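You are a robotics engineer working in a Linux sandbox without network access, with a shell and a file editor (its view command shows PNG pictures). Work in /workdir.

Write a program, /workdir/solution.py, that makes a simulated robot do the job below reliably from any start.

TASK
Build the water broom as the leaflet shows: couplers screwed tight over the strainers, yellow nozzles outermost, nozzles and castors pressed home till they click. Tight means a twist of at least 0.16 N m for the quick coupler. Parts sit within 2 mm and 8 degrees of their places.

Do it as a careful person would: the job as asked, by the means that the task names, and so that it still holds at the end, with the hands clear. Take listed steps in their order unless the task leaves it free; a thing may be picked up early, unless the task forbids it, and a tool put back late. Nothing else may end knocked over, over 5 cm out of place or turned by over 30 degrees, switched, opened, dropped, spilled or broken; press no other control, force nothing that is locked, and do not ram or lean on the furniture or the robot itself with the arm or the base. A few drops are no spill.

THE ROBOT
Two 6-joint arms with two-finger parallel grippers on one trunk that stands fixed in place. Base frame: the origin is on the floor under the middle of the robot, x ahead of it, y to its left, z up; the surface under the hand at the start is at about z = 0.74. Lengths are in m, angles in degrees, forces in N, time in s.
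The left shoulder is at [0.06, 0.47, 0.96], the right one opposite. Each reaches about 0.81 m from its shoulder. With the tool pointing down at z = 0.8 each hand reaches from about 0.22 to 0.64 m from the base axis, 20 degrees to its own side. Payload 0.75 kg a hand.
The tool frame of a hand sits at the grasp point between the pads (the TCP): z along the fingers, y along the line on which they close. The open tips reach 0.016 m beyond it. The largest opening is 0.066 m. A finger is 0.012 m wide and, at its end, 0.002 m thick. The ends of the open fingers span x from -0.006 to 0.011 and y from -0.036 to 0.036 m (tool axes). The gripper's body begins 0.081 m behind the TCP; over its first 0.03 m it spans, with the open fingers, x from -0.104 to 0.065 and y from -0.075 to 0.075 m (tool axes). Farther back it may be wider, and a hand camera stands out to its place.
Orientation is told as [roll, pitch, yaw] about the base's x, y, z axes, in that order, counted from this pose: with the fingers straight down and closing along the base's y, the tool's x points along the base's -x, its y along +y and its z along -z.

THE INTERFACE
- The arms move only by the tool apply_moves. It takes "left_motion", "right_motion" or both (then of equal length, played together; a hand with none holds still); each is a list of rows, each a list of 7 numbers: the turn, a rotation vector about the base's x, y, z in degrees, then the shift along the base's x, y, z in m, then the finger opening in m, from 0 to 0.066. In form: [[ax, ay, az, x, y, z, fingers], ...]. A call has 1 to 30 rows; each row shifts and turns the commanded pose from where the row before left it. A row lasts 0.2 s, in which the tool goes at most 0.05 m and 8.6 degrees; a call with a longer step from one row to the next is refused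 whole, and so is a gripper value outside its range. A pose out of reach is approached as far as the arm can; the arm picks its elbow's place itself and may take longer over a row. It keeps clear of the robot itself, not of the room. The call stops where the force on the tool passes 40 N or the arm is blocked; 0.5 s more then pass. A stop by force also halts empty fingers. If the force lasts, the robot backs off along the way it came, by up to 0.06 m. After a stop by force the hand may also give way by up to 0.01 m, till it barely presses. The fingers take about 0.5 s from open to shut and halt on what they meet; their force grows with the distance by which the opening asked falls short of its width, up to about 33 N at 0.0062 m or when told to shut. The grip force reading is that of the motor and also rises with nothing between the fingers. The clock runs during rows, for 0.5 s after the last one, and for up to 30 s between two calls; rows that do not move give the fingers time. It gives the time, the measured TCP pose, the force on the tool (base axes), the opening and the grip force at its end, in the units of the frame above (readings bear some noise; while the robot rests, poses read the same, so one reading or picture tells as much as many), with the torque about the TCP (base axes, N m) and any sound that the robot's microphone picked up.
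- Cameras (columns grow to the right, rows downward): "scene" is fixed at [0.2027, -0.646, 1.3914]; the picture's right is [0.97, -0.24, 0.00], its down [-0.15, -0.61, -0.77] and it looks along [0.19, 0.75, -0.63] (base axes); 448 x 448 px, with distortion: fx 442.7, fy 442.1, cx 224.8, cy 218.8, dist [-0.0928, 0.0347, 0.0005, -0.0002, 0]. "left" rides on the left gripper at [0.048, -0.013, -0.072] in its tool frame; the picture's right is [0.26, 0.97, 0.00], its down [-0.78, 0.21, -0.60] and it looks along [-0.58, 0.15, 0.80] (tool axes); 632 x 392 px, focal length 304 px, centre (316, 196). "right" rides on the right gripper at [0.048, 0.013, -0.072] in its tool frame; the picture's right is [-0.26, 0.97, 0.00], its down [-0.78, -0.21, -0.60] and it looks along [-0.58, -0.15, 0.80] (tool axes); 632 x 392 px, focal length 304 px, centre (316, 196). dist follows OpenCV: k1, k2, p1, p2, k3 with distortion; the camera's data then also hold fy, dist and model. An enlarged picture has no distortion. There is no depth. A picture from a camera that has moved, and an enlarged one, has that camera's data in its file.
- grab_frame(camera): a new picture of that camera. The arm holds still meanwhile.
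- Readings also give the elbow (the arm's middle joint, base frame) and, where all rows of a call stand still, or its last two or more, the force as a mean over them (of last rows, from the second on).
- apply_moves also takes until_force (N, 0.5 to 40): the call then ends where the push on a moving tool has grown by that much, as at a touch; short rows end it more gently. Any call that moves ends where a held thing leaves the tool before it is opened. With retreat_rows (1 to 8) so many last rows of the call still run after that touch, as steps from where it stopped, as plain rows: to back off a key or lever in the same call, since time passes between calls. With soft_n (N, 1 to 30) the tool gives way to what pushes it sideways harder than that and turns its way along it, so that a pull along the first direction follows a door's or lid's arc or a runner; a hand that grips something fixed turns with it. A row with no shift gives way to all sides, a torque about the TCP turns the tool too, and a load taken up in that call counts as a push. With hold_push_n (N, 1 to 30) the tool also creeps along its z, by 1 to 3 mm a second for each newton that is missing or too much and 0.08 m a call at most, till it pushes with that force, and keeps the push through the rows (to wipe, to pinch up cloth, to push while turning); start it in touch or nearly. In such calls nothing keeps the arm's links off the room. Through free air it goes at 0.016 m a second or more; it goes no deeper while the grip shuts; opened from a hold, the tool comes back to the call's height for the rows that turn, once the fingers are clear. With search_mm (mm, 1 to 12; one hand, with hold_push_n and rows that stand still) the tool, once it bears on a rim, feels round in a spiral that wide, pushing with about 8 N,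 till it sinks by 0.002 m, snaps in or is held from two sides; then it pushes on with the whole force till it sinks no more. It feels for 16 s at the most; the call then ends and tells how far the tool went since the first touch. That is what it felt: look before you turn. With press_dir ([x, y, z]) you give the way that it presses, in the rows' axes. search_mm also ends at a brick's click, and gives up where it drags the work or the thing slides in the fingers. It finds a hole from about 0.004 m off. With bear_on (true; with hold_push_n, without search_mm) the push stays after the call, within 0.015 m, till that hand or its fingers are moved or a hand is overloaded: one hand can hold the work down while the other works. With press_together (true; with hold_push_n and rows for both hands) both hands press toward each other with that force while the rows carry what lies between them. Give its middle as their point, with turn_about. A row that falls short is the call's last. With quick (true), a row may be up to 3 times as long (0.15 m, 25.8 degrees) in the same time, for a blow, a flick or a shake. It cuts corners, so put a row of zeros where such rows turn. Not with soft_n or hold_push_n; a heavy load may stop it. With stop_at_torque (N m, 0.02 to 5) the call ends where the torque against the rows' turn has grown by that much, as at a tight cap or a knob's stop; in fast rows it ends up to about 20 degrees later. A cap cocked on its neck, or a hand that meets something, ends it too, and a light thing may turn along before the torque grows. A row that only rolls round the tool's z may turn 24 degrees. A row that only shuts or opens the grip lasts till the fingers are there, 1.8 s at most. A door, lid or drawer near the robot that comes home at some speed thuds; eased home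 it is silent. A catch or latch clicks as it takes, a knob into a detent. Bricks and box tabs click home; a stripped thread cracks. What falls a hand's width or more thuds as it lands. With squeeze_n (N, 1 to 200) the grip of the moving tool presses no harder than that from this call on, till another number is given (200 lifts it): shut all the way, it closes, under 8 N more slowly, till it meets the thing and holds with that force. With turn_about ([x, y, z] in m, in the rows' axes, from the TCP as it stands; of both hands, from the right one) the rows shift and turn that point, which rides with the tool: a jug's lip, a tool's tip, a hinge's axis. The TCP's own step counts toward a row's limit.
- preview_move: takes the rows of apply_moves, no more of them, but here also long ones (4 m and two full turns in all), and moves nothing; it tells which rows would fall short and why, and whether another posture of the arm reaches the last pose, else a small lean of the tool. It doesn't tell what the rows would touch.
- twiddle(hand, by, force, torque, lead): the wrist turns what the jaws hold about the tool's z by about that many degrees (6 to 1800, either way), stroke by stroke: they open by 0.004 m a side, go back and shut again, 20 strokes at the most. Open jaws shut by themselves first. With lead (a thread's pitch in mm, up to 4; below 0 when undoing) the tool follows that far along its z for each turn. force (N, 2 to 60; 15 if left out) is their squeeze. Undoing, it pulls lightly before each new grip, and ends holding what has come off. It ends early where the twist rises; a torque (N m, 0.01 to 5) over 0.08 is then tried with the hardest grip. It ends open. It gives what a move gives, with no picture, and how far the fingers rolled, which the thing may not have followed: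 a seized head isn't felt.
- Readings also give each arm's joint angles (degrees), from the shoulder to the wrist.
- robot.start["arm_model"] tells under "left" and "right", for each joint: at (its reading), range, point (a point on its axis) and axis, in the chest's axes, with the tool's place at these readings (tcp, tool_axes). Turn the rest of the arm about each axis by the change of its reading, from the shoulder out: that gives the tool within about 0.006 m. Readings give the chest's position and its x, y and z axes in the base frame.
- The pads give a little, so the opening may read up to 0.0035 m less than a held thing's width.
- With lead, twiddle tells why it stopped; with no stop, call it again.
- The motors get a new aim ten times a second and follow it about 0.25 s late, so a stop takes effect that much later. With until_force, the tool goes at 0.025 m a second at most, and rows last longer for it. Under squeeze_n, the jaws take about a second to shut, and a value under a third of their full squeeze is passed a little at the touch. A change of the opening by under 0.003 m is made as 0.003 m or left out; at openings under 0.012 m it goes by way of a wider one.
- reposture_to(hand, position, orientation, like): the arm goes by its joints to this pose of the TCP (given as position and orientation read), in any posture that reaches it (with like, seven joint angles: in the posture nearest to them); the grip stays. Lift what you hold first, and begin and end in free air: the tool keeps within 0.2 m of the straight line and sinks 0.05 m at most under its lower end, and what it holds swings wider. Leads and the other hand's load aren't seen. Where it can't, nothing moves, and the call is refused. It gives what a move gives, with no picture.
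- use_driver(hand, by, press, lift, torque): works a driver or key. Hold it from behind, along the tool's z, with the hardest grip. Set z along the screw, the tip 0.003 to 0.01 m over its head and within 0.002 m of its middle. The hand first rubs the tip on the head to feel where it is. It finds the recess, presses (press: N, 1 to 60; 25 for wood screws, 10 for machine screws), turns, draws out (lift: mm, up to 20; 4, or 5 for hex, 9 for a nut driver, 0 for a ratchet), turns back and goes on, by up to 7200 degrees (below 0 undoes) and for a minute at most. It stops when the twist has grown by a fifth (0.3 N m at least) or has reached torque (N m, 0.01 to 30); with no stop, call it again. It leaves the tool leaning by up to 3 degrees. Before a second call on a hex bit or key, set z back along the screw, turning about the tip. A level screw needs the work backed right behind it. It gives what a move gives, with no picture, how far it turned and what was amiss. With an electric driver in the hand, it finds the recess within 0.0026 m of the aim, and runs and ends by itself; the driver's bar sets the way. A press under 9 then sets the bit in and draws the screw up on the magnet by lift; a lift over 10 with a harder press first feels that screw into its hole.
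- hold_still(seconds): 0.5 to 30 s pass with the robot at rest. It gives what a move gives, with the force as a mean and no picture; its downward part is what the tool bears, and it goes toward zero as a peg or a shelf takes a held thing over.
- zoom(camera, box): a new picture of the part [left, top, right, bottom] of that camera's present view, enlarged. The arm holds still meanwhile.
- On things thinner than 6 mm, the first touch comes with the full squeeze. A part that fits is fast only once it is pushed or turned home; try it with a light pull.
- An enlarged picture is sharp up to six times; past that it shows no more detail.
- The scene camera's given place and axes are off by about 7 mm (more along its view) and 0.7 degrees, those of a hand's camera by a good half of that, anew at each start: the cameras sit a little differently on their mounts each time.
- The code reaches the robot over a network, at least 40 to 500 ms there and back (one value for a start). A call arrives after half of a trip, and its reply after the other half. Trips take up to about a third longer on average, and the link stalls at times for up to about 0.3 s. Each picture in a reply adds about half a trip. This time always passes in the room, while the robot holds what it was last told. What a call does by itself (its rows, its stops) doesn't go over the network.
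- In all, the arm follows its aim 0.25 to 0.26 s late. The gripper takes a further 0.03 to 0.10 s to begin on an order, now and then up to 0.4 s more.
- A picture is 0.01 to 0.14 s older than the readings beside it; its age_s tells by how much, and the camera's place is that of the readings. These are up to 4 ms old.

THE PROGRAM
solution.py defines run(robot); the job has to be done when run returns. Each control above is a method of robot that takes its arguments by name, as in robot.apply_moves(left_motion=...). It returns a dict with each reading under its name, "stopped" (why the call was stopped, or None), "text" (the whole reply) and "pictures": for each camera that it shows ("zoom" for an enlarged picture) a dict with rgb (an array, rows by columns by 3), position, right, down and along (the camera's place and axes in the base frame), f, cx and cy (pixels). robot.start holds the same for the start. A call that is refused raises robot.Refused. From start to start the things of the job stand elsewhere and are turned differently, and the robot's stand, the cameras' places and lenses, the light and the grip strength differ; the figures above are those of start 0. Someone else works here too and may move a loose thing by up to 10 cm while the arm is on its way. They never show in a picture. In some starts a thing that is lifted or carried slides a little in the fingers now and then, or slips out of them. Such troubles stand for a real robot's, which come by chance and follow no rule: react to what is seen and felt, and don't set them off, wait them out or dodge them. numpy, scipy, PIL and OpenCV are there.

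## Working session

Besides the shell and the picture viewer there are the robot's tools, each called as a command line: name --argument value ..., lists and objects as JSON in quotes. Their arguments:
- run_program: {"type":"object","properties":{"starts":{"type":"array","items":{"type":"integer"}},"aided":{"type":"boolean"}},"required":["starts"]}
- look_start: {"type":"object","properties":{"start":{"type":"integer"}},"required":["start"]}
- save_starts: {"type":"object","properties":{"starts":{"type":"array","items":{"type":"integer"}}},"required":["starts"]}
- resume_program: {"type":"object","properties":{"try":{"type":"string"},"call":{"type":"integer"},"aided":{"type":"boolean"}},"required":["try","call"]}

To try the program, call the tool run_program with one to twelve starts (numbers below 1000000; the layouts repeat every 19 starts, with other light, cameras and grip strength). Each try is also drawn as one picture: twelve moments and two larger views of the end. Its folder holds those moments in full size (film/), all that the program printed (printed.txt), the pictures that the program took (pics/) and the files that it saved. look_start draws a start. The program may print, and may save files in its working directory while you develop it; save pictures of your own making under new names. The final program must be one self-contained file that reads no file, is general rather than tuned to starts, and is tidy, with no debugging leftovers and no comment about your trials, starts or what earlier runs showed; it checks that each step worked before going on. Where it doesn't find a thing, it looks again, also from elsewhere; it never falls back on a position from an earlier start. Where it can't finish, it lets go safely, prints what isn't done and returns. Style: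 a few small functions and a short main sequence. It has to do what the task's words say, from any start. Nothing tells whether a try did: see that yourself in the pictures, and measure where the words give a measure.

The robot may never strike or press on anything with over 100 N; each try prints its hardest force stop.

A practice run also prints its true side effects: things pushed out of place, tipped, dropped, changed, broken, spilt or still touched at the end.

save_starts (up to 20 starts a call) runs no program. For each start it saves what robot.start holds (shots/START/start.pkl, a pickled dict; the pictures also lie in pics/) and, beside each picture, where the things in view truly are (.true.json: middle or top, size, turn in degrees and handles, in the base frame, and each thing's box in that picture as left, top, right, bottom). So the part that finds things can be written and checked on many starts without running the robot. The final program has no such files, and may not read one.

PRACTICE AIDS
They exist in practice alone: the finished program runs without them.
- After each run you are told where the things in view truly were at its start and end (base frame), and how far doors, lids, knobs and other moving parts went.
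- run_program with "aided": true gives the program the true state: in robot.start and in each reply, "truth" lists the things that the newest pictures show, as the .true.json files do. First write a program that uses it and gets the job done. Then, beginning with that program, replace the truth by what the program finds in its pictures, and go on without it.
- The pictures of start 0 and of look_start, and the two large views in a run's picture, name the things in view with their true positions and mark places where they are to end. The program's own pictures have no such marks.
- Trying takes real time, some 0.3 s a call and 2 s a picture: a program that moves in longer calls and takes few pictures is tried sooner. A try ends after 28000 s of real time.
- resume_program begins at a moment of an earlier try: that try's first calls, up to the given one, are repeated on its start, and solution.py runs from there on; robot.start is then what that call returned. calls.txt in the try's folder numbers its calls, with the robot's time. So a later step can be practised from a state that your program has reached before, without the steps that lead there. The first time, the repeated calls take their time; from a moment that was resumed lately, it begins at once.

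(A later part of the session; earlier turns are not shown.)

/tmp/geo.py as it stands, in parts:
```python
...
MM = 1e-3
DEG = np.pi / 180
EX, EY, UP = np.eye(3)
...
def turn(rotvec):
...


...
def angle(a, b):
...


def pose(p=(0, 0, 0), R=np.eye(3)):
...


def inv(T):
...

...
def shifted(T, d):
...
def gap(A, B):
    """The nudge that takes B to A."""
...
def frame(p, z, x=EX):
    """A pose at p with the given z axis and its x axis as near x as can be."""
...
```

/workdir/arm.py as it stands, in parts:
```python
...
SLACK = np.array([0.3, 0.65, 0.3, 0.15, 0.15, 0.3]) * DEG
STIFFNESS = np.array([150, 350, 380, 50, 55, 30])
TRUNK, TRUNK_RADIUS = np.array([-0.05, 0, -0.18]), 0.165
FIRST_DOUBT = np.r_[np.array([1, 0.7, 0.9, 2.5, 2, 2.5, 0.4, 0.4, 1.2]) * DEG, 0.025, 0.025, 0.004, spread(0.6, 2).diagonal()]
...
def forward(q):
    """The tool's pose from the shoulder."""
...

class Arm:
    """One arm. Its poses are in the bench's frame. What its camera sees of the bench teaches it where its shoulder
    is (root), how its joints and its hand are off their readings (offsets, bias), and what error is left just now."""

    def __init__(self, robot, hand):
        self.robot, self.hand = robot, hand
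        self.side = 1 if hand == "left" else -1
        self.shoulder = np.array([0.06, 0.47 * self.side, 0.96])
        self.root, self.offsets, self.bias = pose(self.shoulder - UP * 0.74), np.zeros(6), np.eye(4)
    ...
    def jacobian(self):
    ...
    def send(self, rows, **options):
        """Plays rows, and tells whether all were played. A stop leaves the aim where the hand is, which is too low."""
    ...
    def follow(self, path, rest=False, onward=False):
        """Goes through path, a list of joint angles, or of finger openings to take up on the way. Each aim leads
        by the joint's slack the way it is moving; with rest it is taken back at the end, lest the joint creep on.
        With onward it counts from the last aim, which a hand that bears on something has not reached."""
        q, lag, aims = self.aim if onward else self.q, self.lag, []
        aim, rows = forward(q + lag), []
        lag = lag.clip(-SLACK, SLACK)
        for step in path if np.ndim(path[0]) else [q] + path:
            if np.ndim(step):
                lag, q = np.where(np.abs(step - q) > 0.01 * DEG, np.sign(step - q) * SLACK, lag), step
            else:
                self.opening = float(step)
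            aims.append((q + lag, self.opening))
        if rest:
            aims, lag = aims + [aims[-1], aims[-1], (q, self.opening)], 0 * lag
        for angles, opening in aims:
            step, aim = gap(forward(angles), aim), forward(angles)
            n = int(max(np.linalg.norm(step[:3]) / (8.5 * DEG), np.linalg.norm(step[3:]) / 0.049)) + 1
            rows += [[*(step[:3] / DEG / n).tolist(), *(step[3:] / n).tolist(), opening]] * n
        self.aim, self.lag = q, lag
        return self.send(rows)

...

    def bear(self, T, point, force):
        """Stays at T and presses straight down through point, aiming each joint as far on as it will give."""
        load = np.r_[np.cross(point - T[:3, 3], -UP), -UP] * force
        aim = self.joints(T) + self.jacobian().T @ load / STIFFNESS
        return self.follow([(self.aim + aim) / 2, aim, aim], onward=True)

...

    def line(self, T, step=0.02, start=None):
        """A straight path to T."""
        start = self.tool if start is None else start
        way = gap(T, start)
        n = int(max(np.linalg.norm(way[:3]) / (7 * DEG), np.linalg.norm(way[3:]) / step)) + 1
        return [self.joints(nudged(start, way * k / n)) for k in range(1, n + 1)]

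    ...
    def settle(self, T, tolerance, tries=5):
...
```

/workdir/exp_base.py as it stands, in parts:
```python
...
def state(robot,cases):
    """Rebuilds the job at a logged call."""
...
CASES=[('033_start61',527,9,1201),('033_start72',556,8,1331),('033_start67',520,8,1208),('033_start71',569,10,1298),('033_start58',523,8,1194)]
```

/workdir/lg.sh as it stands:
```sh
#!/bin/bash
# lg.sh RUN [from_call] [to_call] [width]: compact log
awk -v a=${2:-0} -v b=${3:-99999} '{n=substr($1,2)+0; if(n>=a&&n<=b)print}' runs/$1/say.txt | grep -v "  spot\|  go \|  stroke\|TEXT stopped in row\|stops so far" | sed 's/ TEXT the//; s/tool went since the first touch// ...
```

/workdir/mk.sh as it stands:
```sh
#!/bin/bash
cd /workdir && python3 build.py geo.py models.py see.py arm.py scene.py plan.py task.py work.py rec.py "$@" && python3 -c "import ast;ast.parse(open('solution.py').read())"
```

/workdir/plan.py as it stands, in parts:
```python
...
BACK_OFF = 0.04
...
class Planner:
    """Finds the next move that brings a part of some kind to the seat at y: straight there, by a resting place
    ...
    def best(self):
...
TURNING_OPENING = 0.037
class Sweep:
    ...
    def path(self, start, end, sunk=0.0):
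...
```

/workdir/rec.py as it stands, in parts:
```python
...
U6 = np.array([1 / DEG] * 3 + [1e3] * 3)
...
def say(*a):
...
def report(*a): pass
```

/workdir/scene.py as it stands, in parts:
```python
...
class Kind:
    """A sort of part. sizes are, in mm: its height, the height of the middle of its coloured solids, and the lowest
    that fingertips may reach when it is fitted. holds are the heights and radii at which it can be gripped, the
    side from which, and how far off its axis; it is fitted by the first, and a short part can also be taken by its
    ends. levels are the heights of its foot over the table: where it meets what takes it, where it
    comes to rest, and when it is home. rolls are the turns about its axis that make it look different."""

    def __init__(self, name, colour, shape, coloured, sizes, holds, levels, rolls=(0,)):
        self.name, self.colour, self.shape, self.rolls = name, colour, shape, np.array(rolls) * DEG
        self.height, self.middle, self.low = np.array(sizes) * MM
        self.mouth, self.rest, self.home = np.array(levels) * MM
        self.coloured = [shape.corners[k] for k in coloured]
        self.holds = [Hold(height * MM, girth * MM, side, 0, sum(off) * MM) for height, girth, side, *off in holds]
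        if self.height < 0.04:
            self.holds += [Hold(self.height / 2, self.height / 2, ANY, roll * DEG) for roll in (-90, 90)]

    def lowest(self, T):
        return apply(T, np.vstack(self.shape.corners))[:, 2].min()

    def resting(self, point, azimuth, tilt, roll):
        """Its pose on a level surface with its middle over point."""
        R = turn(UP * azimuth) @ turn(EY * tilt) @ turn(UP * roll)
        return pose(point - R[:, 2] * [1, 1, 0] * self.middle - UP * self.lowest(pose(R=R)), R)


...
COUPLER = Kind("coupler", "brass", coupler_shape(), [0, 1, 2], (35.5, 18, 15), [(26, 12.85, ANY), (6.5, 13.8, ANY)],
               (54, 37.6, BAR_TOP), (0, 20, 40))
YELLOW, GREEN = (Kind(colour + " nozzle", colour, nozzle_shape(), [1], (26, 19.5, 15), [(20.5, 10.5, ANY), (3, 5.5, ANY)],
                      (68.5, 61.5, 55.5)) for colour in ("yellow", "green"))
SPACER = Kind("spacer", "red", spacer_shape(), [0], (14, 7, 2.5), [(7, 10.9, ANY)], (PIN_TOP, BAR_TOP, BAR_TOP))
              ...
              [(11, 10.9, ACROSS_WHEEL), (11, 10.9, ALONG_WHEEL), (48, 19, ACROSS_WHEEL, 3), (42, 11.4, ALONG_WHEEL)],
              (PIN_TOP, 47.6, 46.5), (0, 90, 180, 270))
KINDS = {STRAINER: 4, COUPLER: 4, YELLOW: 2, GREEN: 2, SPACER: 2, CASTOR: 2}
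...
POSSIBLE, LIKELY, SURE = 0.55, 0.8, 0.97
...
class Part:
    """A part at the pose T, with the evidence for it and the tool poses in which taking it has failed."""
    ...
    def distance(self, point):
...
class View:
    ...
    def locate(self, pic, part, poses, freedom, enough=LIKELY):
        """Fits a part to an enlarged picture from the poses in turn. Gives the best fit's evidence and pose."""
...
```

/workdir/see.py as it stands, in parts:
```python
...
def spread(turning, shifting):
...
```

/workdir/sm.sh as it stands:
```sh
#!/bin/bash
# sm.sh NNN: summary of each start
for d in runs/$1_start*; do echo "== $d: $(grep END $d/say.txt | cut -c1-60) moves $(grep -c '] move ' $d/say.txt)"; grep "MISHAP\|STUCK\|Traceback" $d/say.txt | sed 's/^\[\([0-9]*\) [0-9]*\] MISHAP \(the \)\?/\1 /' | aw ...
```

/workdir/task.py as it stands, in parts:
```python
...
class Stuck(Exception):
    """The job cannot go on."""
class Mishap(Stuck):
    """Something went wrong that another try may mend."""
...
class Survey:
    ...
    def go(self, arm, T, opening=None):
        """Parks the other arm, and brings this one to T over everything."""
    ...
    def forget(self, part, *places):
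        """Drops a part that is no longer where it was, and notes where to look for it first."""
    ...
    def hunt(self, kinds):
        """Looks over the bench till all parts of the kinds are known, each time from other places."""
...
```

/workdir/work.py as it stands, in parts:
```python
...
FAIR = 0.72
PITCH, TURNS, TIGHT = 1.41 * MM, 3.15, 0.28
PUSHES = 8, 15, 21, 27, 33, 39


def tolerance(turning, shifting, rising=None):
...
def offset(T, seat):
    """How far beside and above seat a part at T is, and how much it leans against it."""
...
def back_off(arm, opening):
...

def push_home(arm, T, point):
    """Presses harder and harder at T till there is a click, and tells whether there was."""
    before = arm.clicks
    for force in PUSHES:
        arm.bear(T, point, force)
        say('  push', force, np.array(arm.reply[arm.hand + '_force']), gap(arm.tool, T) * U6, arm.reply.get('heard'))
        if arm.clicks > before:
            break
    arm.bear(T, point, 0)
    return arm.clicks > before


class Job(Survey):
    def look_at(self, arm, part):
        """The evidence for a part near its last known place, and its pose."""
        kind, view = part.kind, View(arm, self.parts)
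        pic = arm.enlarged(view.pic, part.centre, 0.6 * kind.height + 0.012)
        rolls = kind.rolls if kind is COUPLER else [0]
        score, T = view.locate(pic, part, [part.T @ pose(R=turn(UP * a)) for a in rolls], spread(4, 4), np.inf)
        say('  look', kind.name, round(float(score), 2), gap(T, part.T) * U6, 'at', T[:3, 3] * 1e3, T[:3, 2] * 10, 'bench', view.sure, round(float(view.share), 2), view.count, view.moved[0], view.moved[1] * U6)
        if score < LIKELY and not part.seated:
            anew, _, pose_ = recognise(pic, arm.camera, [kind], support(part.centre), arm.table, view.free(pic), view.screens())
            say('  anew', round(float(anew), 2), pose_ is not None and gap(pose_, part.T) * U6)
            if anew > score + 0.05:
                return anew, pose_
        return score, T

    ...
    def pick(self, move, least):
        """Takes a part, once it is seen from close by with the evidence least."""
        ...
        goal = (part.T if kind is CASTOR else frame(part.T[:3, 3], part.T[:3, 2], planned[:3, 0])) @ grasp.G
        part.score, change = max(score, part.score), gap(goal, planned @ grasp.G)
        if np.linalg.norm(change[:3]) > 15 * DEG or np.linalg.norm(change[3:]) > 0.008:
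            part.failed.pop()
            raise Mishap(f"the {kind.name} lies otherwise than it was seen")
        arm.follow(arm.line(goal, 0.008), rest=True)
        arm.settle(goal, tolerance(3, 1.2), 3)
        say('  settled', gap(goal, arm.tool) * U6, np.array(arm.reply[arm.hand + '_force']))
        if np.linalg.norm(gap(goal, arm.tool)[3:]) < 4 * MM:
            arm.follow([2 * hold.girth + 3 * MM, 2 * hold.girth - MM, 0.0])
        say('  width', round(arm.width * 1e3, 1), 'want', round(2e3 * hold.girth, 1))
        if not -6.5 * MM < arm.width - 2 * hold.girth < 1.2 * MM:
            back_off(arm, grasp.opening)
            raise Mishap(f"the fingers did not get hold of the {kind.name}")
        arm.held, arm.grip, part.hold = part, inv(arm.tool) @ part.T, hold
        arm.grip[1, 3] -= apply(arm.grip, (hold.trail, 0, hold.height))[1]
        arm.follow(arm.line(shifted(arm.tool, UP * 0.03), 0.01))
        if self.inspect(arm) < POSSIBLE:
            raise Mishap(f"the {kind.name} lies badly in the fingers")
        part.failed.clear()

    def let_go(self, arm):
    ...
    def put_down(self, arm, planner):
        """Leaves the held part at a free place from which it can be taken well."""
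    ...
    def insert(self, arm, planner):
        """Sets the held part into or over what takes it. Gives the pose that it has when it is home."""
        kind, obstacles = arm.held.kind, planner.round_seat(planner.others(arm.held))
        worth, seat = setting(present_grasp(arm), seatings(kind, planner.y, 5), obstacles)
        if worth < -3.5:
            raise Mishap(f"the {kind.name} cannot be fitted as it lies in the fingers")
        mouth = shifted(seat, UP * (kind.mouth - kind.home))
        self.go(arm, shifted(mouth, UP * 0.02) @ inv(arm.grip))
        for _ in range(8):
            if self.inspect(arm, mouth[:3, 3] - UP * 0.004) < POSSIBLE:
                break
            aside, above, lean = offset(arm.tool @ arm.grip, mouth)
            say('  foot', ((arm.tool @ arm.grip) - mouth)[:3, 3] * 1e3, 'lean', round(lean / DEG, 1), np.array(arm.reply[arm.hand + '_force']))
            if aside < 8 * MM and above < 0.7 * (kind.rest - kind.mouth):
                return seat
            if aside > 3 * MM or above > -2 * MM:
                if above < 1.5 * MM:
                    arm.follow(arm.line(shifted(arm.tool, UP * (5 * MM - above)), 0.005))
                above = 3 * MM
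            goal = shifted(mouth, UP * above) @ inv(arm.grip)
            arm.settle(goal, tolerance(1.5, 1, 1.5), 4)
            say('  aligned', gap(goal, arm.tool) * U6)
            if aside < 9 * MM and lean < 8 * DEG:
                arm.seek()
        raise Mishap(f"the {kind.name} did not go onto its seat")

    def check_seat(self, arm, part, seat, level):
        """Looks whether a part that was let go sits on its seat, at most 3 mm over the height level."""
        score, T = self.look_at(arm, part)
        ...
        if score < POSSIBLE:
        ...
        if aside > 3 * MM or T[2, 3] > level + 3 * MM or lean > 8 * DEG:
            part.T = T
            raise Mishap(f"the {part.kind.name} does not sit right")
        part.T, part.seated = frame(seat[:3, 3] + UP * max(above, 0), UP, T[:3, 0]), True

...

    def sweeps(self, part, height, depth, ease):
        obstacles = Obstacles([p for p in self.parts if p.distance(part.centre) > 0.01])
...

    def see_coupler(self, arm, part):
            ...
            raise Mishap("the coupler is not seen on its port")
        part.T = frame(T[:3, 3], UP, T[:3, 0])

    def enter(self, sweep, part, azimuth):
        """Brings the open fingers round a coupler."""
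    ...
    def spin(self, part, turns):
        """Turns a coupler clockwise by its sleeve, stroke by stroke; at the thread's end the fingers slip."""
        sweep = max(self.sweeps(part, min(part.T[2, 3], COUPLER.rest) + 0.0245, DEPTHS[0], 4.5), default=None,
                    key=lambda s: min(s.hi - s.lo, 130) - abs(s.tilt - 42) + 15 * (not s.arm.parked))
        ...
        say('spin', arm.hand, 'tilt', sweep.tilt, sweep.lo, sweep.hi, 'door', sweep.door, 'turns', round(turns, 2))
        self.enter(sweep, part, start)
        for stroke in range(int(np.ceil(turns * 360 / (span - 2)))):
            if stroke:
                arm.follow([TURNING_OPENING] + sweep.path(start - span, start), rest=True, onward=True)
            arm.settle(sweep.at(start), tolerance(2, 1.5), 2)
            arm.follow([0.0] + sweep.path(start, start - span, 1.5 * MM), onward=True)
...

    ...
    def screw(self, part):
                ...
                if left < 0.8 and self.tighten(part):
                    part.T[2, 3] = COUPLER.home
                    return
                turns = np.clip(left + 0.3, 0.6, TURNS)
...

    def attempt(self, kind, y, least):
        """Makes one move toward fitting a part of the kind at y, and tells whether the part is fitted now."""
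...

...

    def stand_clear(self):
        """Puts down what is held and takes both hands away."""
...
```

```bash
cd /workdir && (./lg.sh 033_start57 232 268 140; echo; ./lg.sh 033_start57 346 375 140; echo; ./lg.sh 033_start73 220 250 140) | grep -v "aligned\|push\|width\|settled"; python3 ov.py 033_start75 3 0.8 369 372 375 410 415 418
```

```text
[233 505] inhand 0.93 [0.1 0.1 0.1 -0.1 -0. 0.1] w 24.8 bench True 0.79 534 1 [-0. -0.6 0. -0.5 -1.5 -0.1]
[233 505] foot [-0.5 -1.6 26.9] lean 4.1 [-0.9 -0.2 -0.3]
[239 521] right : [-0.0036, -0.0035, -0.0061]
[241 521] inhand 1.08 [0.4 -5.4 1.6 -2.3 0.3 1.1] w 24.8 bench True 0.8 330 1 [-0.3 0.8 -0.1 1.6 1. -0.2]
[241 521] foot [0.7 0.5 -14.2] lean 6.1 [1.4 1.9 -0.4]
[244 524] look coupler 1.0 [-5.7 3.1 -0.3 2.6 -0. -0.4] at [3.3 -27.6 39.4] [0. 0.1 10.] bench True 0.69 579 12 [-0.1 0.3 -0.1 -0.1 0.3 0.5]
[244 524] MISHAP the coupler does not sit right
[244 524] move coupler [3.4 -27.5 57.2] [0. 0. 1.] right tilt 33 direct True merit 3.33
[247 529] look coupler 1.03 [-0.5 0.5 0.1 -3.4 -0.7 -1.1] at [-0.1 -28.3 38.3] [0.1 0.1 10.] bench True 0.65 527 12 [-0.5 0.1 -0.2 -0.2 0.2 
[254 539] inhand 1.04 [0.5 -2.9 -0.2 -1.4 -0.2 0.3] w 24.8 bench True 0.85 327 1 [0. -0.4 0. -0.2 -0.3 -0.3]
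[257 542] inhand 1.06 [0.1 -0.2 0.1 -0. -0. 0.1] w 24.8 bench True 0.75 707 1 [0. -0.5 -0.1 -0.3 0.6 -0.8]
[257 542] foot [2.3 2.2 28.2] lean 1.7 [-1. -1.5 -0.7]
[263 568] right : [-0.0003, -0.0003, -0.0007]
[266 569] inhand 1.07 [-0.8 1.9 -1.2 0.5 0. -1.1] w 24.8 bench True 0.79 409 1 [-0.4 0.1 -0.2 -0.1 -0.5 0.3]
[266 569] foot [0.1 0. -15.9] lean 0.5 [-0.8 -0.8 0.7]

[349 790] left : [0.0022, -0.0004, -0.0001]
[352 792] inhand 1.03 [1. 1.7 0.3 0.4 -0.3 -1.5] w 24.8 bench True 0.75 601 1 [0.1 -2. -0.3 -2.1 0.6 -0.5]
[352 792] foot [1.8 0.4 -16.8] lean 0.5 [-1.9 2.8 3.8]
[355 795] look coupler 1.04 [-0.2 -0.1 -0.1 2. -0.1 0.2] at [3.8 84.6 37.5] [-0.1 0.1 10.] bench True 0.72 872 1 [-0.3 2.1 -0.2 2.3 0.4 -0.2
[355 795] MISHAP the coupler does not sit right
[355 795] move coupler [3.6 84.7 55.2] [-0. 0. 1.] left tilt 25 direct True merit 3.4
[358 798] look coupler 1.07 [0.2 0.7 0.3 -2.3 -0.3 -1.5] at [1.6 84.3 36.] [0. 0. 10.] bench True 0.69 845 12 [-0.3 -0.3 -0.3 0.7 0.3 -1.3]
[363 806] inhand 1.05 [-1.5 -3.4 -1.9 -1.5 0.3 1.] w 24.1 bench True 0.71 752 1 [0. 0.4 0. 0.6 -0.6 0.6]
[366 809] inhand 1.01 [0.3 0. 0.1 -0. -0.1 0.1] w 24.1 bench True 0.73 1020 1 [-0.2 0.1 -0.1 0.5 -0.4 -1.]
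[366 809] foot [3.9 -1.8 25.9] lean 1.0 [3. -1.9 -0.7]
[370 822] left : [0.001, 0.0007, -0.0076]
[372 822] inhand 1.06 [-1.1 1.4 -2.8 0.2 0. -0.5] w 24.1 bench True 0.8 403 1 [0.4 0. 0. -0. -0.6 0.8]
[372 822] foot [1.3 -0.2 -17.4] lean 0.3 [-0.6 0.5 -2.2]
[375 825] look coupler 1.04 [0.2 0.2 0.2 -0.2 -0.3 0.2] at [1.1 83.8 36.8] [0.1 -0.1 10.] bench True 0.68 784 12 [0.2 0.2 0.3 -0.3 -0.3 0.4]
[375 825] spin left tilt 42 -104 24 door 0 turns 3.15

[223 534] left : [-0.0019, 0.0001, -0.0054]
[225 534] inhand 1.01 [0.4 -8.7 0.1 -2.2 -0.3 2.1] w 24.8 bench True 0.77 522 1 [-0. -0.3 -0.2 -0.4 -0.1 0.1]
[225 534] foot [1. -0.4 -13.] lean 10.4 [-0.9 0.7 2.8]
[228 539] look coupler 1.08 [-1.4 -4. 0.8 0.1 0.1 -0.7] at [1.1 -28.3 40.3] [-2.4 0.8 9.7] bench True 0.69 672 12 [0. -0.7 0.1 -1. 0.2 -1.3]
[228 539] MISHAP the coupler does not sit right
[228 539] move coupler [-3.2 -26.8 57.4] [-0.2 0.1 1.] right tilt 33 direct True merit 2.95
[232 555] look coupler 1.06 [0.3 0.8 -0.9 0.3 0.2 -0.3] at [1.4 -28.1 40.] [-2.3 0.8 9.7] bench True 0.74 898 1 [0.2 -1.3 0.2 0. -1.8 -1.3]
[238 564] inhand 1.05 [-0.6 1.2 -0.4 0.6 0.2 0.4] w 24.7 bench True 0.75 650 1 [-0.2 0.4 0. 0.1 0.2 0.8]
[241 569] inhand 1.05 [0.1 0.1 -0. 0.2 -0. 0.] w 24.7 bench True 0.81 858 1 [0.1 0.1 0.1 1.1 -0.7 -0.2]
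[241 569] foot [-1.3 0.9 23.5] lean 2.0 [-2.6 -2.4 -0.8]
[245 589] right : [0.0, -0.0032, -0.0085]
[247 589] inhand 0.84 [-0.6 0.9 -1.8 -0.9 -0.3 -0.7] w 24.3 bench True 0.86 513 1 [-0.3 0.1 -0.3 -1. -0.6 0.6]
[247 589] foot [1.3 -0.1 -16.4] lean 0.4 [-1.2 -1.3 3.6]
[250 594] look coupler 1.1 [0.1 0.4 8.8 -0.3 0.1 -0.2] at [1. -28.1 37.3] [0. 0.1 10.] bench True 0.75 704 1 [0.1 -0.1 0.1 -0.2 0.5 -0.3]
[250 594] spin right tilt 42 -8 92 door 8 turns 3.15
```

View /workdir/v/a.png

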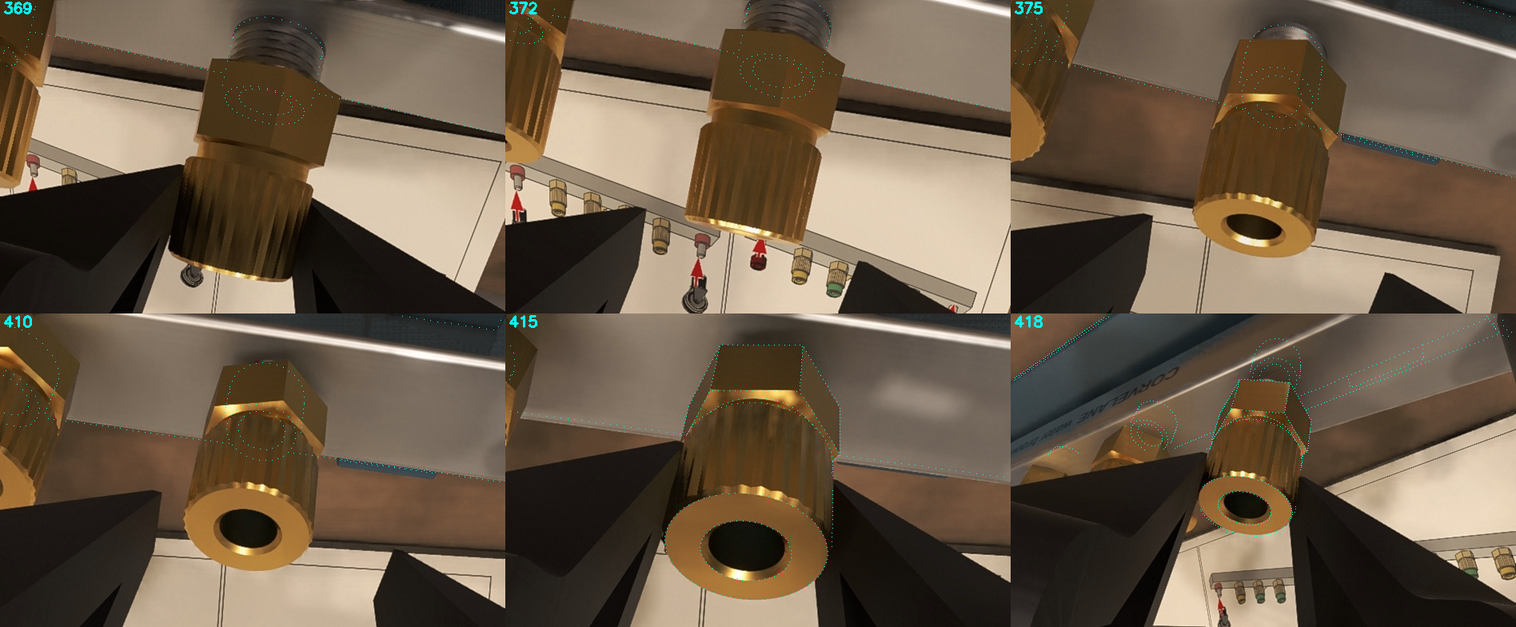

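```bash
cd /workdir && python3 - <<'E'
def sub(f,a,b):
    s=open(f).read(); assert s.count(a)==1,(f,a,s.count(a)); open(f,'w').write(s.replace(a,b))
def between(f,a,b,new):
    s=open(f).read(); i=s.index(a); j=s.index(b,i); open(f,'w').write(s[:i]+new+s[j:])
between('arm.py','    def bear(self','    def line(self','''    def load(self):
        """The torque and the force on the tool."""
        return np.r_[self.reply[self.hand + "_torque"], self.reply[self.hand + "_force"]]

    def bear(self, point, force, gain=0.7):
        """A step toward the motor torques that press straight down through point. Only the shoulder is given its
        friction on top, so the other joints stay put and the hand goes straight down."""
        wanted = np.r_[np.cross(point - self.tool[:3, 3], -UP), -UP] * force
        torques = self.jacobian().T @ (wanted + self.load()) + SHOULDER_FRICTION * (force > 0)
        before, self.aim = self.aim, self.aim + gain * torques / STIFFNESS
        step = gap(forward(self.aim + self.lag), forward(before + self.lag)) / 2
        return self.send([as_row(step, self.opening)] * 2 + [as_row(0 * step, self.opening)] * 2)

    def twist(self, point):
        """The torque on the tool about the upright through point."""
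        load = self.load()
        return (load[:3] + np.cross(self.tool[:3, 3] - point, load[3:]))[2]

''')
sub('arm.py','''rows += [[*(step[:3] / DEG / n).tolist(), *(step[3:] / n).tolist(), opening]] * n''','''rows += [as_row(step / n, opening)] * n''')
sub('arm.py','''class Arm:''','''def as_row(step, opening):
    return [*(step[:3] / DEG).tolist(), *step[3:].tolist(), opening]


class Arm:''')
sub('arm.py','''STIFFNESS = np.array([150, 350, 380, 50, 55, 30])
''','''STIFFNESS, SHOULDER_FRICTION = np.array([150, 350, 380, 50, 55, 30]), np.array([0, 3.5, 0, 0, 0, 0])
''')
sub('scene.py','''rolls are the turns about its axis that make it look different."""

    def __init__(self, name, colour, shape, coloured, sizes, holds, levels, rolls=(0,)):
        self.name, self.colour, self.shape, self.rolls = name, colour, shape, np.array(rolls) * DEG
''','''rolls are the turns about its axis that make it look different.
    push is the hardest that it is pressed to make it click."""

    def __init__(self, name, colour, shape, coloured, sizes, holds, levels, rolls=(0,), push=0):
        self.name, self.colour, self.shape, self.rolls, self.push = name, colour, shape, np.array(rolls) * DEG, push
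''')
sub('scene.py','(68.5, 61.5, 55.5)) for','(68.5, 61.5, 55.5), push=22) for')
sub('scene.py','(0, 90, 180, 270))','(0, 90, 180, 270), push=28)')
sub('work.py','''PUSHES = 8, 15, 21, 27, 33, 39
''','''Visit = collections.namedtuple("Visit", "arm seat tool clicks")
''')
between('work.py','def push_home(','class Job','''def shut(arm, girth):
    arm.follow([2 * girth + 4 * MM, 2 * girth - MM, 0.0], onward=True)
    say('  width', round(arm.width * 1e3, 1), 'want', round(2e3 * girth, 1))
    return -6.5 * MM < arm.width - 2 * girth < 1.2 * MM


def push_home(arm, kind, seat):
    """Takes a fresh grip, so that the part stands straight, and presses harder and harder till there is a click."""
    clicks, start = arm.clicks, arm.tool
    if not shut(arm, kind.holds[0].girth):
        return
    for force in range(2, kind.push + 1, 2):
        played = arm.bear(seat[:3, 3], force)
        aside, above, _ = offset(arm.tool, start)
        say('  push', force, np.array(arm.reply[arm.hand + '_force']), gap(arm.tool, start) * U6, arm.reply.get('heard'))
        if not played or arm.clicks > clicks or aside > 4 * MM or above < kind.home - kind.rest - 4 * MM:
            break
    arm.bear(seat[:3, 3], 0, 1)


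''')
sub('work.py','''    def look_at(self, arm, part):
        """The evidence for a part near its last known place, and its pose."""
''','''    visit = None

    def look_at(self, arm, part, *others):
        """The evidence for a part near its last known pose or one of the others, and its pose."""
''')
sub('work.py','''        score, T = view.locate(pic, part, [part.T @ pose(R=turn(UP * a)) for a in rolls], spread(4, 4), np.inf)
''','''        poses = [T @ pose(R=turn(UP * a)) for T in (part.T, *others) for a in rolls]
        score, T = view.locate(pic, part, poses, spread(4, 4), np.inf)
''')
sub('work.py','''        if np.linalg.norm(gap(goal, arm.tool)[3:]) < 4 * MM:
            arm.follow([2 * hold.girth + 3 * MM, 2 * hold.girth - MM, 0.0])
        say('  width', round(arm.width * 1e3, 1), 'want', round(2e3 * hold.girth, 1))
        if not -6.5 * MM < arm.width - 2 * hold.girth < 1.2 * MM:
''','''        if np.linalg.norm(gap(goal, arm.tool)[3:]) > 4 * MM or not shut(arm, hold.girth):
''')
sub('work.py','''        """Sets the held part into or over what takes it. Gives the pose that it has when it is home."""''','''        """Sets the held part into or over what takes it."""''')
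sub('work.py','''        self.go(arm, shifted(mouth, UP * 0.02) @ inv(arm.grip))
        for _ in range(8):''','''        self.go(arm, shifted(mouth, UP * 0.02) @ inv(arm.grip))
        self.visit = Visit(arm, seat, seat @ inv(arm.grip), arm.clicks)
        for _ in range(6):''')
sub('work.py','''                return seat
''','''                return
''')
between('work.py','    def check_seat(','    def sweeps(','''    def occupant(self, kind):
        """The part that sits on the seat last visited, if a look shows one."""
        arm, seat, tool, _ = self.visit
        rest = shifted(seat, UP * (kind.rest - kind.home))
        hover = shifted(tool, UP * (kind.rest - kind.home)) @ pose(-UP * BACK_OFF)
        if np.linalg.norm((arm.tool - hover)[:3, 3]) > 0.012 or arm.width < 2 * kind.holds[0].girth:
            self.go(arm, hover, 2 * kind.holds[0].girth + 9 * MM)
        part = next((p for p in self.parts if p.kind is kind and p.distance(seat[:3, 3]) < 0.015), None)
        if part is None:
            part = Part(kind, rest)
            self.parts.append(part)
        part.seated = False
        score, T = self.look_at(arm, part, rest, seat)
        aside, above, lean = offset(T, rest)
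        if score < POSSIBLE:
            return self.forget(part)
        part.T, part.score, part.seated = T, score, aside < 8 * MM and above < 4.5 * MM and lean < 20 * DEG
        return part if part.seated else None

    def click(self, part):
        """Makes sure that a part on its seat has clicked home, and presses it again if it has not."""
        (arm, seat, tool, clicks), kind = self.visit, part.kind
        above = offset(part.T, seat)[1]
        if not (above < 3.5 * MM if arm.clicks > clicks else above < kind.rest - kind.home - 4 * MM):
            goal = shifted(tool, UP * max(above, 0))
            arm.follow(arm.line(goal, 0.008), rest=True)
            if arm.settle(goal, tolerance(3, 1.5)):
                push_home(arm, kind, seat)
            back_off(arm, 2 * kind.holds[0].girth + 9 * MM)
            raise Mishap(f"the {kind.name} had not clicked home")

''')
sub('work.py','''        part.T = frame(T[:3, 3], UP, T[:3, 0])
''','''        part.T = T
''')
sub('work.py','''        """Turns a coupler clockwise by its sleeve, stroke by stroke; at the thread's end the fingers slip."""''',
'''        """Turns a coupler clockwise by its sleeve, stroke by stroke; at the thread's end the fingers slip.
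        One that is cocked is first turned back, which sets it straight."""''')
sub('work.py','''        self.enter(sweep, part, start)
        for stroke in range(int(np.ceil(turns * 360 / (span - 2)))):
            if stroke:
                arm.follow([TURNING_OPENING] + sweep.path(start - span, start), rest=True, onward=True)
''','''        cocked = angle(part.T[:3, 2], UP) > 6 * DEG
        self.enter(sweep, part, start - span * cocked)
        if cocked:
            arm.follow([0.0] + sweep.path(start - span, start) + [TURNING_OPENING], rest=True)
        for stroke in range(int(np.ceil(turns * 360 / (span - 2)))):
            if stroke:
                arm.follow([TURNING_OPENING] + sweep.path(start - span, start), rest=True, onward=True)
''')
sub('work.py','''                    part.T[2, 3] = COUPLER.home
''','')
between('work.py','    def attempt(','    def stand_clear(','''    def bring(self, planner, least):
        """Makes one move toward the planner's seat, and tells whether that has brought a part there."""
        kind = planner.kind
        if self.hints or not any(p.kind is kind and not p.seated and p.score > LIKELY for p in self.parts):
            self.hunt([kind])
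        move = planner.best()
        if move is None or move.merit < -7.5:
            for part in self.parts:
                part.failed, part.moves, part.score = [], 0, min(part.score, LIKELY) if part.kind is kind and not part.seated else part.score
            raise Mishap(f"no {kind.name} was found that can be taken")
        part, arm = move.part, move.grasp.arm
        say('move', part.kind.name, part.centre * 1e3, part.T[:3, 2], arm.hand, 'tilt', round(move.grasp.tilt / DEG), 'direct', move.direct, 'merit', round(move.merit, 2))
        self.pick(move, least)
        if move.direct:
            self.insert(arm, planner)
            part.T = arm.tool @ arm.grip
            if kind.push and arm.clicks == self.visit.clicks:
                push_home(arm, kind, self.visit.seat)
            self.let_go(arm)
        return move.direct

    def attempt(self, kind, y, least):
        """Goes on with fitting a part of the kind at y, and tells whether it is fitted now."""
        planner = Planner(self.arms, self.parts, kind, y)
        for arm in self.arms:
            if arm.held:
                self.put_down(arm, planner)
        part = self.visit and self.occupant(kind)
        if not part:
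            self.visit = None
            if not self.bring(planner, least):
                return False
            part = self.occupant(kind)
        if not part:
            raise Mishap(f"the {kind.name} does not sit on its seat")
        if kind.push:
            self.click(part)
        if kind is COUPLER:
            self.screw(part)
        part.T, self.visit, self.hints = frame(self.visit.seat[:3, 3], UP, part.T[:3, 0]), None, []
        return True

    def mount(self, kind, y):
        for tries in range(14):
            try:
                if self.attempt(kind, y, max(FAIR - 0.025 * tries, POSSIBLE)):
                    return
            except Mishap as mishap:
                say('MISHAP', mishap)
                report(f"{mishap}; trying again")
        raise Stuck(f"a {kind.name} could not be fitted")

''')
E
sed -n '/def let_go/,/def put_down/p' work.py; (./lg.sh 033_start63 752 790 150; ./lg.sh 033_start67 812 822 150; ./lg.sh 033_start61 286 293 150) | grep -v "aligned\|push"
```

```text
    def let_go(self, arm):
        part = arm.held
        part.T, arm.held = arm.tool @ arm.grip, None
        back_off(arm, 2 * part.hold.girth + 9 * MM)

    def put_down(self, arm, planner):
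[752 1577] look castor 1.13 [-0.3 -0.5 -4.4 -0.4 -0.2 0.1] at [-0.4 -150.2 46.6] [-0.1 0.1 10.] bench True 0.78 962 1 [0.1 0.3 0.4 -0.7 0.1 -1.]
[752 1577] checkpoint 15
[752 1577] move castor [-67. 167.4 19.2] [-0.7 -0.6 0.3] left tilt 46 direct True merit 0.97
[756 1590] look castor 0.98 [0.2 1.2 0.3 0.3 0.5 -2.] at [-42.1 188.8 8.5] [-7.3 -6.3 2.7] bench True 0.7 779 12 [0.6 1.5 0.3 0.8 -0.6 0.5]
[759 1598] settled [0.1 -0.1 0.3 0.6 -0.6 0.7] [-2.2 2.5 0.3]
[760 1599] width 25.5 want 21.8
[761 1602] MISHAP the fingers did not get hold of the castor
[761 1602] move castor [-66.4 167.7 17.6] [-0.7 -0.6 0.3] left tilt 70 direct False merit 1.15
[764 1607] look castor 0.46 [2.6 -5. 1.2 5.6 0.2 0.1] at [-36.5 188.9 8.6] [-7.3 -6.5 1.8] bench True 0.79 944 1 [0.3 0.4 0.3 -0.6 0.3 -0.4]
[764 1607] anew 0.94 [3.2 -22.7 14.5 -2.1 5.5 3.8]
[764 1607] MISHAP the castor lies otherwise than it was seen
[764 1607] move castor [-63.9 167.3 11.1] [-0.6 -0.8 -0.] left tilt 90 direct False merit 1.23
[767 1616] look castor 1.0 [-0.8 -0.6 0. 0.2 -0.5 -0.5] at [-43.9 193.8 11.8] [-5.9 -8.1 -0.3] bench True 0.87 877 1 [-0.1 -0.5 0.3 -0.9 0.1 0.2]
[770 1622] settled [0.4 0.5 -0.3 0.3 0.8 0.7] [2.7 -0.8 -0.6]
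[771 1624] width 20.7 want 21.8
[774 1625] inhand 1.1 [0.4 0.2 -0.2 -0.7 -0.3 -0.7] w 20.7 bench True 0.84 666 1 [-0. -0. 0. 0.1 -0.3 -0.3]
[774 1625] put down castor [-251.5 -68.6 13.8] [0.5 0.9 0.] 2.9
[778 1635] inhand 1.1 [0.2 -0.1 0.1 -0.1 0.1 0.1] w 20.7 bench True 0.97 174 1 [-0.4 0.2 0.1 -1.6 0.2 1.4]
[780 1639] down [-0.6 -0.6 0. 2.3 -1.8 1.5] [3.6 -4. 3.2]
[781 1642] move castor [-232.5 -41.3 15.1] [0.5 0.9 -0.] left tilt 52 direct True merit 3.17
[784 1646] look castor 0.75 [-1.5 0.9 0.7 3.4 -1.4 -1.8] at [-245.8 -71.8 13.4] [4.9 8.7 -0.3] bench True 0.88 134 1 [-0.2 0.1 0.2 -0.9 0. 0.3]
[784 1646] anew 1.09 [5.9 14.1 -0.3 3.2 -1.4 -2.1]
[784 1646] MISHAP the castor lies otherwise than it was seen
[784 1646] move castor [-229.3 -42.8 11.9] [0.5 0.9 -0.] left tilt 57 direct True merit 2.67
[787 1653] look castor 1.09 [-0.1 -0.1 -0.1 -0.1 0.1 0.1] at [-246.1 -71.7 13.3] [5. 8.6 -0.4] bench True 0.89 136 1 [-0.2 0.1 0.2 -0.4 0.1 0.1]
[790 1658] settled [-0. 0.1 0. 0.5 -0.6 0.6] [-0.5 1. -0.4]
[812 1733] look castor 1.08 [1.1 2.7 0.1 2.2 -1.2 -0.6] at [-231.5 -9.1 11.4] [0. -10. -0.2] bench False 0.97 73 1 [0.2 0.1 -0. -0.4 0.1 1.4]
[816 1740] settled [-0.3 -0.2 -0.4 -0.4 1.8 0.6] [-0.9 -1.5 2.3]
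[817 1742] width 24.5 want 21.8
[818 1744] MISHAP the fingers did not get hold of the castor
[818 1744] move castor [-231.4 -42.6 10.9] [0. -1. -0.] left tilt 90 direct False merit 2.58
[822 1755] look castor 1.05 [1. -1.5 -6.4 2.5 6.7 2.3] at [-228.9 -2.4 13.8] [-1.1 -9.9 -0.4] bench True 0.93 331 1 [0.2 0.1 0.1 0.1 -0.5 0.4]
[287 647] look coupler 0.96 [-0.7 0.3 0.1 0.5 2.3 -2.7] at [-181.9 215.7 11.2] [-9.8 1.8 0.5] bench True 0.83 229 1 [-0.2 0.4 0.3 -0.2 -0.2 -0.4]
[288 648] TEXT left hand out of reach, approached as far as the arm can: row 2 (row 2: the arm would meet the robot's body; s
[289 649] TEXT left hand out of reach, approached as far as the arm can: row 1 (row 1: the arm would meet the robot's body; s
[290 650] TEXT left hand out of reach, approached as far as the arm can: row 1 (row 1: the arm would meet the robot's body; s
[291 651] TEXT left hand out of reach, approached as far as the arm can: row 1 (row 1: the arm would meet the robot's body; s
[291 651] settled [-0.5 -1.1 -0.2 15.5 -2.6 -24.6] [-1.8 1.5 1.3]
[291 651] width 36.7 want 25.7
[292 653] MISHAP the fingers did not get hold of the coupler
[292 653] move coupler [-62.1 153.2 8.6] [1. -0.2 0.] left tilt 90 direct False merit 2.09
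```

```bash
cd /workdir && python3 - <<'E'
def sub(f,a,b):
    s=open(f).read(); assert s.count(a)==1,(f,a,s.count(a)); open(f,'w').write(s.replace(a,b))
def between(f,a,b,new):
    s=open(f).read(); i=s.index(a); j=s.index(b,i); open(f,'w').write(s[:i]+new+s[j:])
between('work.py','    def let_go(','    def put_down(','''    def let_go(self, arm, press=False):
        part = arm.held
        part.T, arm.held = arm.tool @ arm.grip, None
        if press:
            push_home(arm, part.kind, part.T)
        back_off(arm, 2 * part.hold.girth + 9 * MM)

''')
between('work.py','    def occupant(','    def click(','''    def occupant(self, kind, higher=0.0):
        """The part that sits on the seat last visited, if a look shows one or it was heard to click."""
        arm, seat, tool, clicks = self.visit
        rest, girth = shifted(seat, UP * (kind.rest - kind.home)), kind.holds[0].girth
        hover = shifted(tool, UP * (kind.rest - kind.home + higher)) @ pose(-UP * BACK_OFF)
        if np.linalg.norm((arm.tool - hover)[:3, 3]) > 0.015 or arm.width < 2 * girth:
            self.go(arm, hover, 2 * girth + 9 * MM)
        if not any(p.kind is kind and p.distance(seat[:3, 3]) < 0.015 for p in self.parts):
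            self.parts.append(Part(kind, rest))
        part = min((p for p in self.parts if p.kind is kind), key=lambda p: p.distance(seat[:3, 3]))
        part.seated = False
        part.score, part.T = self.look_at(arm, part, rest, seat)
        if part.score < FAIR and kind.push and arm.clicks > clicks:
            part.score, part.T = 1.0, seat
        aside, above, lean = offset(part.T, rest)
        if part.score < POSSIBLE:
            self.forget(part, seat[:3, 3])
        elif aside < 8 * MM and above < 4.5 * MM and lean < 20 * DEG:
            part.score, part.seated = 1.0, True
            return part

''')
sub('work.py','''            for part in self.parts:
                part.failed, part.moves, part.score = [], 0, min(part.score, LIKELY) if part.kind is kind and not part.seated else part.score
''','''            for part in [p for p in self.parts if not p.seated and (p.kind is kind or p.failed)]:
                self.forget(part)
''')
sub('work.py','''            part.T = arm.tool @ arm.grip
            if kind.push and arm.clicks == self.visit.clicks:
                push_home(arm, kind, self.visit.seat)
            self.let_go(arm)
''','''            self.let_go(arm, press=kind.push and arm.clicks == self.visit.clicks)
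''')
sub('work.py','part = self.visit and self.occupant(kind)','part = self.visit and self.occupant(kind, 0.025)')
sub('work.py','''part.T, self.visit, self.hints = frame(self.visit.seat[:3, 3], UP, part.T[:3, 0]), None, []''','''part.T, self.visit = frame(self.visit.seat[:3, 3], UP, part.T[:3, 0]), None''')
sub('work.py','[TURNING_OPENING], rest=True)\n        for stroke','[TURNING_OPENING], rest=True, onward=True)\n        for stroke')
sub('work.py','''        part, arm = move.part, move.grasp.arm
        say('move\'''','''        part, arm = move.part, move.grasp.arm
        say('move\'''')
E
cat > e12.py <<'E'
def run(robot):
    job,arm=state(robot,CASES); part=arm.held; kind,y=job.to_do[0]
    P=arm.tool@arm.grip; seat=frame((0,y*MM,kind.home),UP,P[:3,0]); job.hints=[]
    job.visit=Visit(arm,seat,seat@inv(arm.grip),arm.clicks)
    job.let_go(arm)
    try:
        for kind,y in job.to_do:
            job.mount(kind,y); say('done',kind.name,y)
    except Stuck as why: print(why)
    job.stand_clear()
E
./mk.sh exp_base.py e12.py; grep -h -A3 "snap" runs/033_*/say.txt | grep "look" | awk '{print ($4=="castor")?$5:$6}' | sort -n | head -5
```

```text
0.84
0.85
0.86
0.87
0.87
```

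resume_program --try "033_start61" --call 527

```text
start 61: the program ran to its end; ended at 1701 s after 262 calls; force stops 0; side effects: none; picture: runs/036_start61/film.png
truly, at the start (base frame, m): jet strainer middle [0.301, -0.059, 0.75], turned 33.0 degrees; jet strainer middle [0.501, 0.019, 0.75], turned -61.0 degrees; jet strainer middle [0.475, 0.236, 0.75], turned 33.0 degrees; jet strainer middle [0.492, -0.268, 0.75], turned -134.0 degrees; height spacer middle [0.497, 0.097, 0.747], turned 172.0 degrees; height spacer middle [0.337, -0.187, 0.747], turned -93.0 degrees; quick coupler middle [0.339, -0.236, 0.753], turned -176.0 degrees; quick coupler middle [0.351, 0.214, 0.753], turned -10.0 degrees; quick coupler middle [0.301, -0.15, 0.753], turned -68.0 degrees; quick coupler middle [0.486, 0.148, 0.753], turned 171.0 degrees; yellow nozzle middle [0.351, 0.114, 0.75], turned 21.0 degrees; green nozzle middle [0.345, 0.067, 0.75], turned -62.0 degrees; green nozzle middle [0.349, 0.016, 0.75], turned 127.0 degrees; yellow nozzle middle [0.565, -0.225, 0.75], turned -162.0 degrees; swivel castor middle [0.436, -0.003, 0.752], turned -57.0 degrees; swivel castor middle [0.391, -0.137, 0.769], turned 68.0 degrees
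truly, at the end (base frame, m): height spacer middle [0.55, 0.145, 0.781], turned 155.0 degrees; height spacer middle [0.55, -0.155, 0.781], turned 105.0 degrees; quick coupler middle [0.55, -0.033, 0.792], turned -161.0 degrees; quick coupler middle [0.55, -0.089, 0.792], turned -164.0 degrees; quick coupler middle [0.55, 0.023, 0.792], turned -109.0 degrees; quick coupler middle [0.55, 0.079, 0.792], turned 169.0 degrees; yellow nozzle middle [0.55, -0.089, 0.81], turned 176.0 degrees; green nozzle middle [0.55, -0.033, 0.81], turned 113.0 degrees; green nozzle middle [0.55, 0.023, 0.81], turned -153.0 degrees; yellow nozzle middle [0.55, 0.079, 0.811], turned 158.0 degrees; swivel castor middle [0.55, 0.148, 0.822], turned 85.0 degrees; swivel castor middle [0.55, -0.152, 0.822], turned 94.0 degrees; adjusting knob middle [0.505, 0.53, 0.853], turned -90.0 degrees; scrap dish middle [0.385, 0.38, 0.752], turned -90.0 degrees
```

```bash
cd /workdir; ./sm.sh 036; ./lg.sh 036_start61 0 9999 130 | grep "push\|MISHAP\|look castor\|done\|foot\|inhand.*castor" | head -80
```

```text
== runs/036_start61:  moves 10
   green nozzle had not clicked home: 543
   fingers did not get hold of the yellow nozzle: 554
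[535 1214] push 2 [-1.2 1.6 2.3] [-0.3 -0.1 0.1 0.9 -0.3 0.7] None
[536 1215] push 4 [-4.1 3.8 6.2] [-0.1 -0.2 -0. 1. -0.4 0.6] None
[537 1217] push 6 [-2.4 1.9 7.6] [-0.1 0.1 -0.2 1. -0.3 0.1] None
[538 1218] push 8 [-2.6 2.4 10.1] [0.2 -0.1 0. 0.9 -0.6 -0.5] None
[539 1219] push 10 [-0.2 -0.2 12.2] [-0. 0.2 -0.1 1.4 -0.7 -1.] None
[540 1221] push 12 [1.4 -0.2 14.4] [-0.1 0.1 0.1 1.2 -0.6 -1.7] None
[541 1222] push 14 [3.5 -2.3 12.8] [0. 0.3 -0. 0.8 -0.5 -5.] snap
[543 1226] MISHAP the green nozzle had not clicked home
[546 1228] done green nozzle -28.1
[554 1242] MISHAP the fingers did not get hold of the yellow nozzle
[586 1305] foot [-2.6 0.6 16.4] lean 4.1 [-1.1 1.3 0.4]
[594 1330] foot [0.6 -0. -8.] lean 3.0 [-0.3 0.6 3.7]
[596 1334] push 2 [0.6 0.1 1.3] [0.1 0.5 0.1 -0.9 0.7 -1.2] None
[597 1335] push 4 [-0.1 0.4 4.8] [0.1 0.4 0.1 -0.8 0.7 -1.4] None
[598 1337] push 6 [0.2 0.7 5.8] [0.1 0.6 0.1 -0.9 0.7 -1.4] None
[599 1338] push 8 [-3.7 1.1 10.8] [0.5 0.2 -0.1 -0.7 0.8 -1.7] None
[600 1340] push 10 [-1.3 1.8 11.7] [0.3 0.3 -0. -0.7 0.7 -2.1] None
[601 1341] push 12 [-0.3 0.6 12.3] [0.4 0.6 0.1 -0.8 0.6 -6.] snap
[605 1345] done yellow nozzle 84.3
[633 1400] foot [-0.6 -1.5 16.1] lean 0.8 [-0.9 -0.8 -0.1]
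[640 1416] foot [0.6 -0.4 -6.7] lean 0.9 [-1.8 -1.1 1.3]
[642 1420] push 2 [-3.7 -3.8 2.2] [-0.3 0.6 -0.1 -1.3 -0.9 -1.2] None
[643 1422] push 4 [-0.6 -1.2 5.2] [-0.5 0.5 -0.1 -1.4 -0.8 -1.3] None
[644 1423] push 6 [-0.8 0.7 7.3] [-0.7 0.1 -0.2 -1.4 -0.7 -1.6] None
[645 1424] push 8 [0. -0.8 9.2] [-0.6 0.2 -0.2 -1.3 -0.8 -2.2] None
[646 1426] push 10 [-0.1 1. 11.4] [-0.6 0.3 -0.1 -1.2 -0.7 -2.7] None
[647 1427] push 12 [2.3 2.3 10.9] [-1. 0.5 0.1 -1.4 -0.3 -7.2] snap
[651 1431] done yellow nozzle -84.3
[664 1457] foot [0.1 -0.9 13.6] lean 3.3 [0.1 -0.1 1.]
[672 1484] foot [1.3 -0.1 -34.1] lean 1.6 [0.4 0.4 0.2]
[675 1488] done spacer -150
[689 1511] foot [4.7 -1.5 19.6] lean 1.8 [1.2 0.4 -0.1]
[695 1521] foot [2.8 -0.9 -34.2] lean 0.4 [-2.8 0.2 3.6]
[698 1524] done spacer 150
[702 1533] look castor 1.1 [-0.7 -0.3 0. -1.1 -1.3 -0.3] at [-190.9 -122.3 30.4] [9.3 -3.7 -0.3] bench True 0.78 189 1 [0. 0.2 -0.
[713 1549] foot [2. 0.3 17.] lean 1.3 [-0.4 -0.4 -2.1]
[720 1573] foot [1.1 -0.4 -18.4] lean 1.3 [0.7 -0.2 2.2]
[722 1577] push 2 [-0.3 0.4 0.5] [-0.1 0.6 -0.2 -1.6 0.2 -1.2] None
[723 1579] push 4 [-1. 0.5 5.7] [-0.4 0.5 0.1 -1.3 0.3 -1.7] None
[724 1580] push 6 [-2.6 -1.8 10.8] [-0.5 0.4 0.3 -1.1 0.5 -1.8] None
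[725 1581] push 8 [-1.9 -0.7 10.6] [-0.4 0.6 0.1 -1. 0.5 -1.8] None
[726 1583] push 10 [-3.4 -1.5 14.1] [-0.4 0.1 0.1 -0.8 0.6 -2.] None
[727 1584] push 12 [-1.2 -1.5 15.1] [-0.5 0.1 -0.1 -0.9 0.5 -2.] None
[728 1586] push 14 [0.3 0.3 15.3] [-0.8 0. -0.1 -1. 0.3 -2.2] None
[729 1587] push 16 [-1.9 -1.7 18.5] [-0.8 -0.2 -0.1 -1. 0.5 -2.2] None
[730 1589] push 18 [-3.3 -0.9 21.] [-0.7 -0.3 -0.1 -0.9 0.6 -3.4] snap
[734 1593] look castor 1.19 [-0.3 0.3 2.1 -0. 0.2 -1.3] at [1.1 -150.2 46.2] [-0.2 0. 10.] bench True 0.7 671 10 [-0. -0. 0.1 -1.1
[734 1593] done castor -150
[738 1608] look castor 1.02 [-0.6 0.3 -0.2 -1. -1.5 -1.1] at [-87.3 22.8 12.1] [-8.4 -5.5 -0.2] bench True 0.91 479 1 [0.1 0.2 0.1
[757 1642] look castor 1.06 [-1.6 11.1 0.7 3.6 0.7 0.5] at [-232.7 -32.6 13.8] [-0.1 10. -0.2] bench True 0.93 172 1 [-0.1 -0.2 0.
[766 1657] foot [1.2 -0.9 18.9] lean 3.2 [0. -0.4 -0.6]
[774 1676] foot [1.2 0.8 -18.5] lean 1.5 [-0.4 0. 0.5]
[776 1681] push 2 [0.3 -0.8 4.] [-0. 0.3 -0. -0.9 -0. -0.9] None
[777 1682] push 4 [-0.6 -0.2 4.] [-0.1 0.2 0.1 -0.8 0.1 -0.9] None
[778 1684] push 6 [0.1 2.1 7.9] [0. 0.3 -0.1 -0.8 0.1 -1.1] None
[779 1685] push 8 [-1.5 0.6 11.5] [0.6 -0. -0.1 -0.5 0.1 -1.3] None
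[780 1686] push 10 [-3.8 0.8 13.8] [0.6 -0.1 0.2 -0.4 0.2 -1.4] None
[781 1688] push 12 [-3.6 0.4 15.7] [0.7 0. 0.1 -0.2 0.1 -1.5] None
[782 1689] push 14 [-0.8 0.6 16.2] [0.6 -0.1 0. -0.2 0.1 -1.6] None
[783 1690] push 16 [-1.2 -0.6 18.7] [0.7 -0.1 -0.1 -0.3 0.1 -1.7] None
[784 1692] push 18 [-0.9 1.7 21.1] [0.9 -0.3 -0.1 -0.6 -0.1 -2.5] snap
[788 1696] look castor 1.13 [0.7 -0.3 0.4 0. -0.4 -1.5] at [1.2 150.4 46.] [-0.2 0.1 10.] bench True 0.73 689 1 [0.1 0.1 0.6 -0.1 
[788 1696] done castor 150
```

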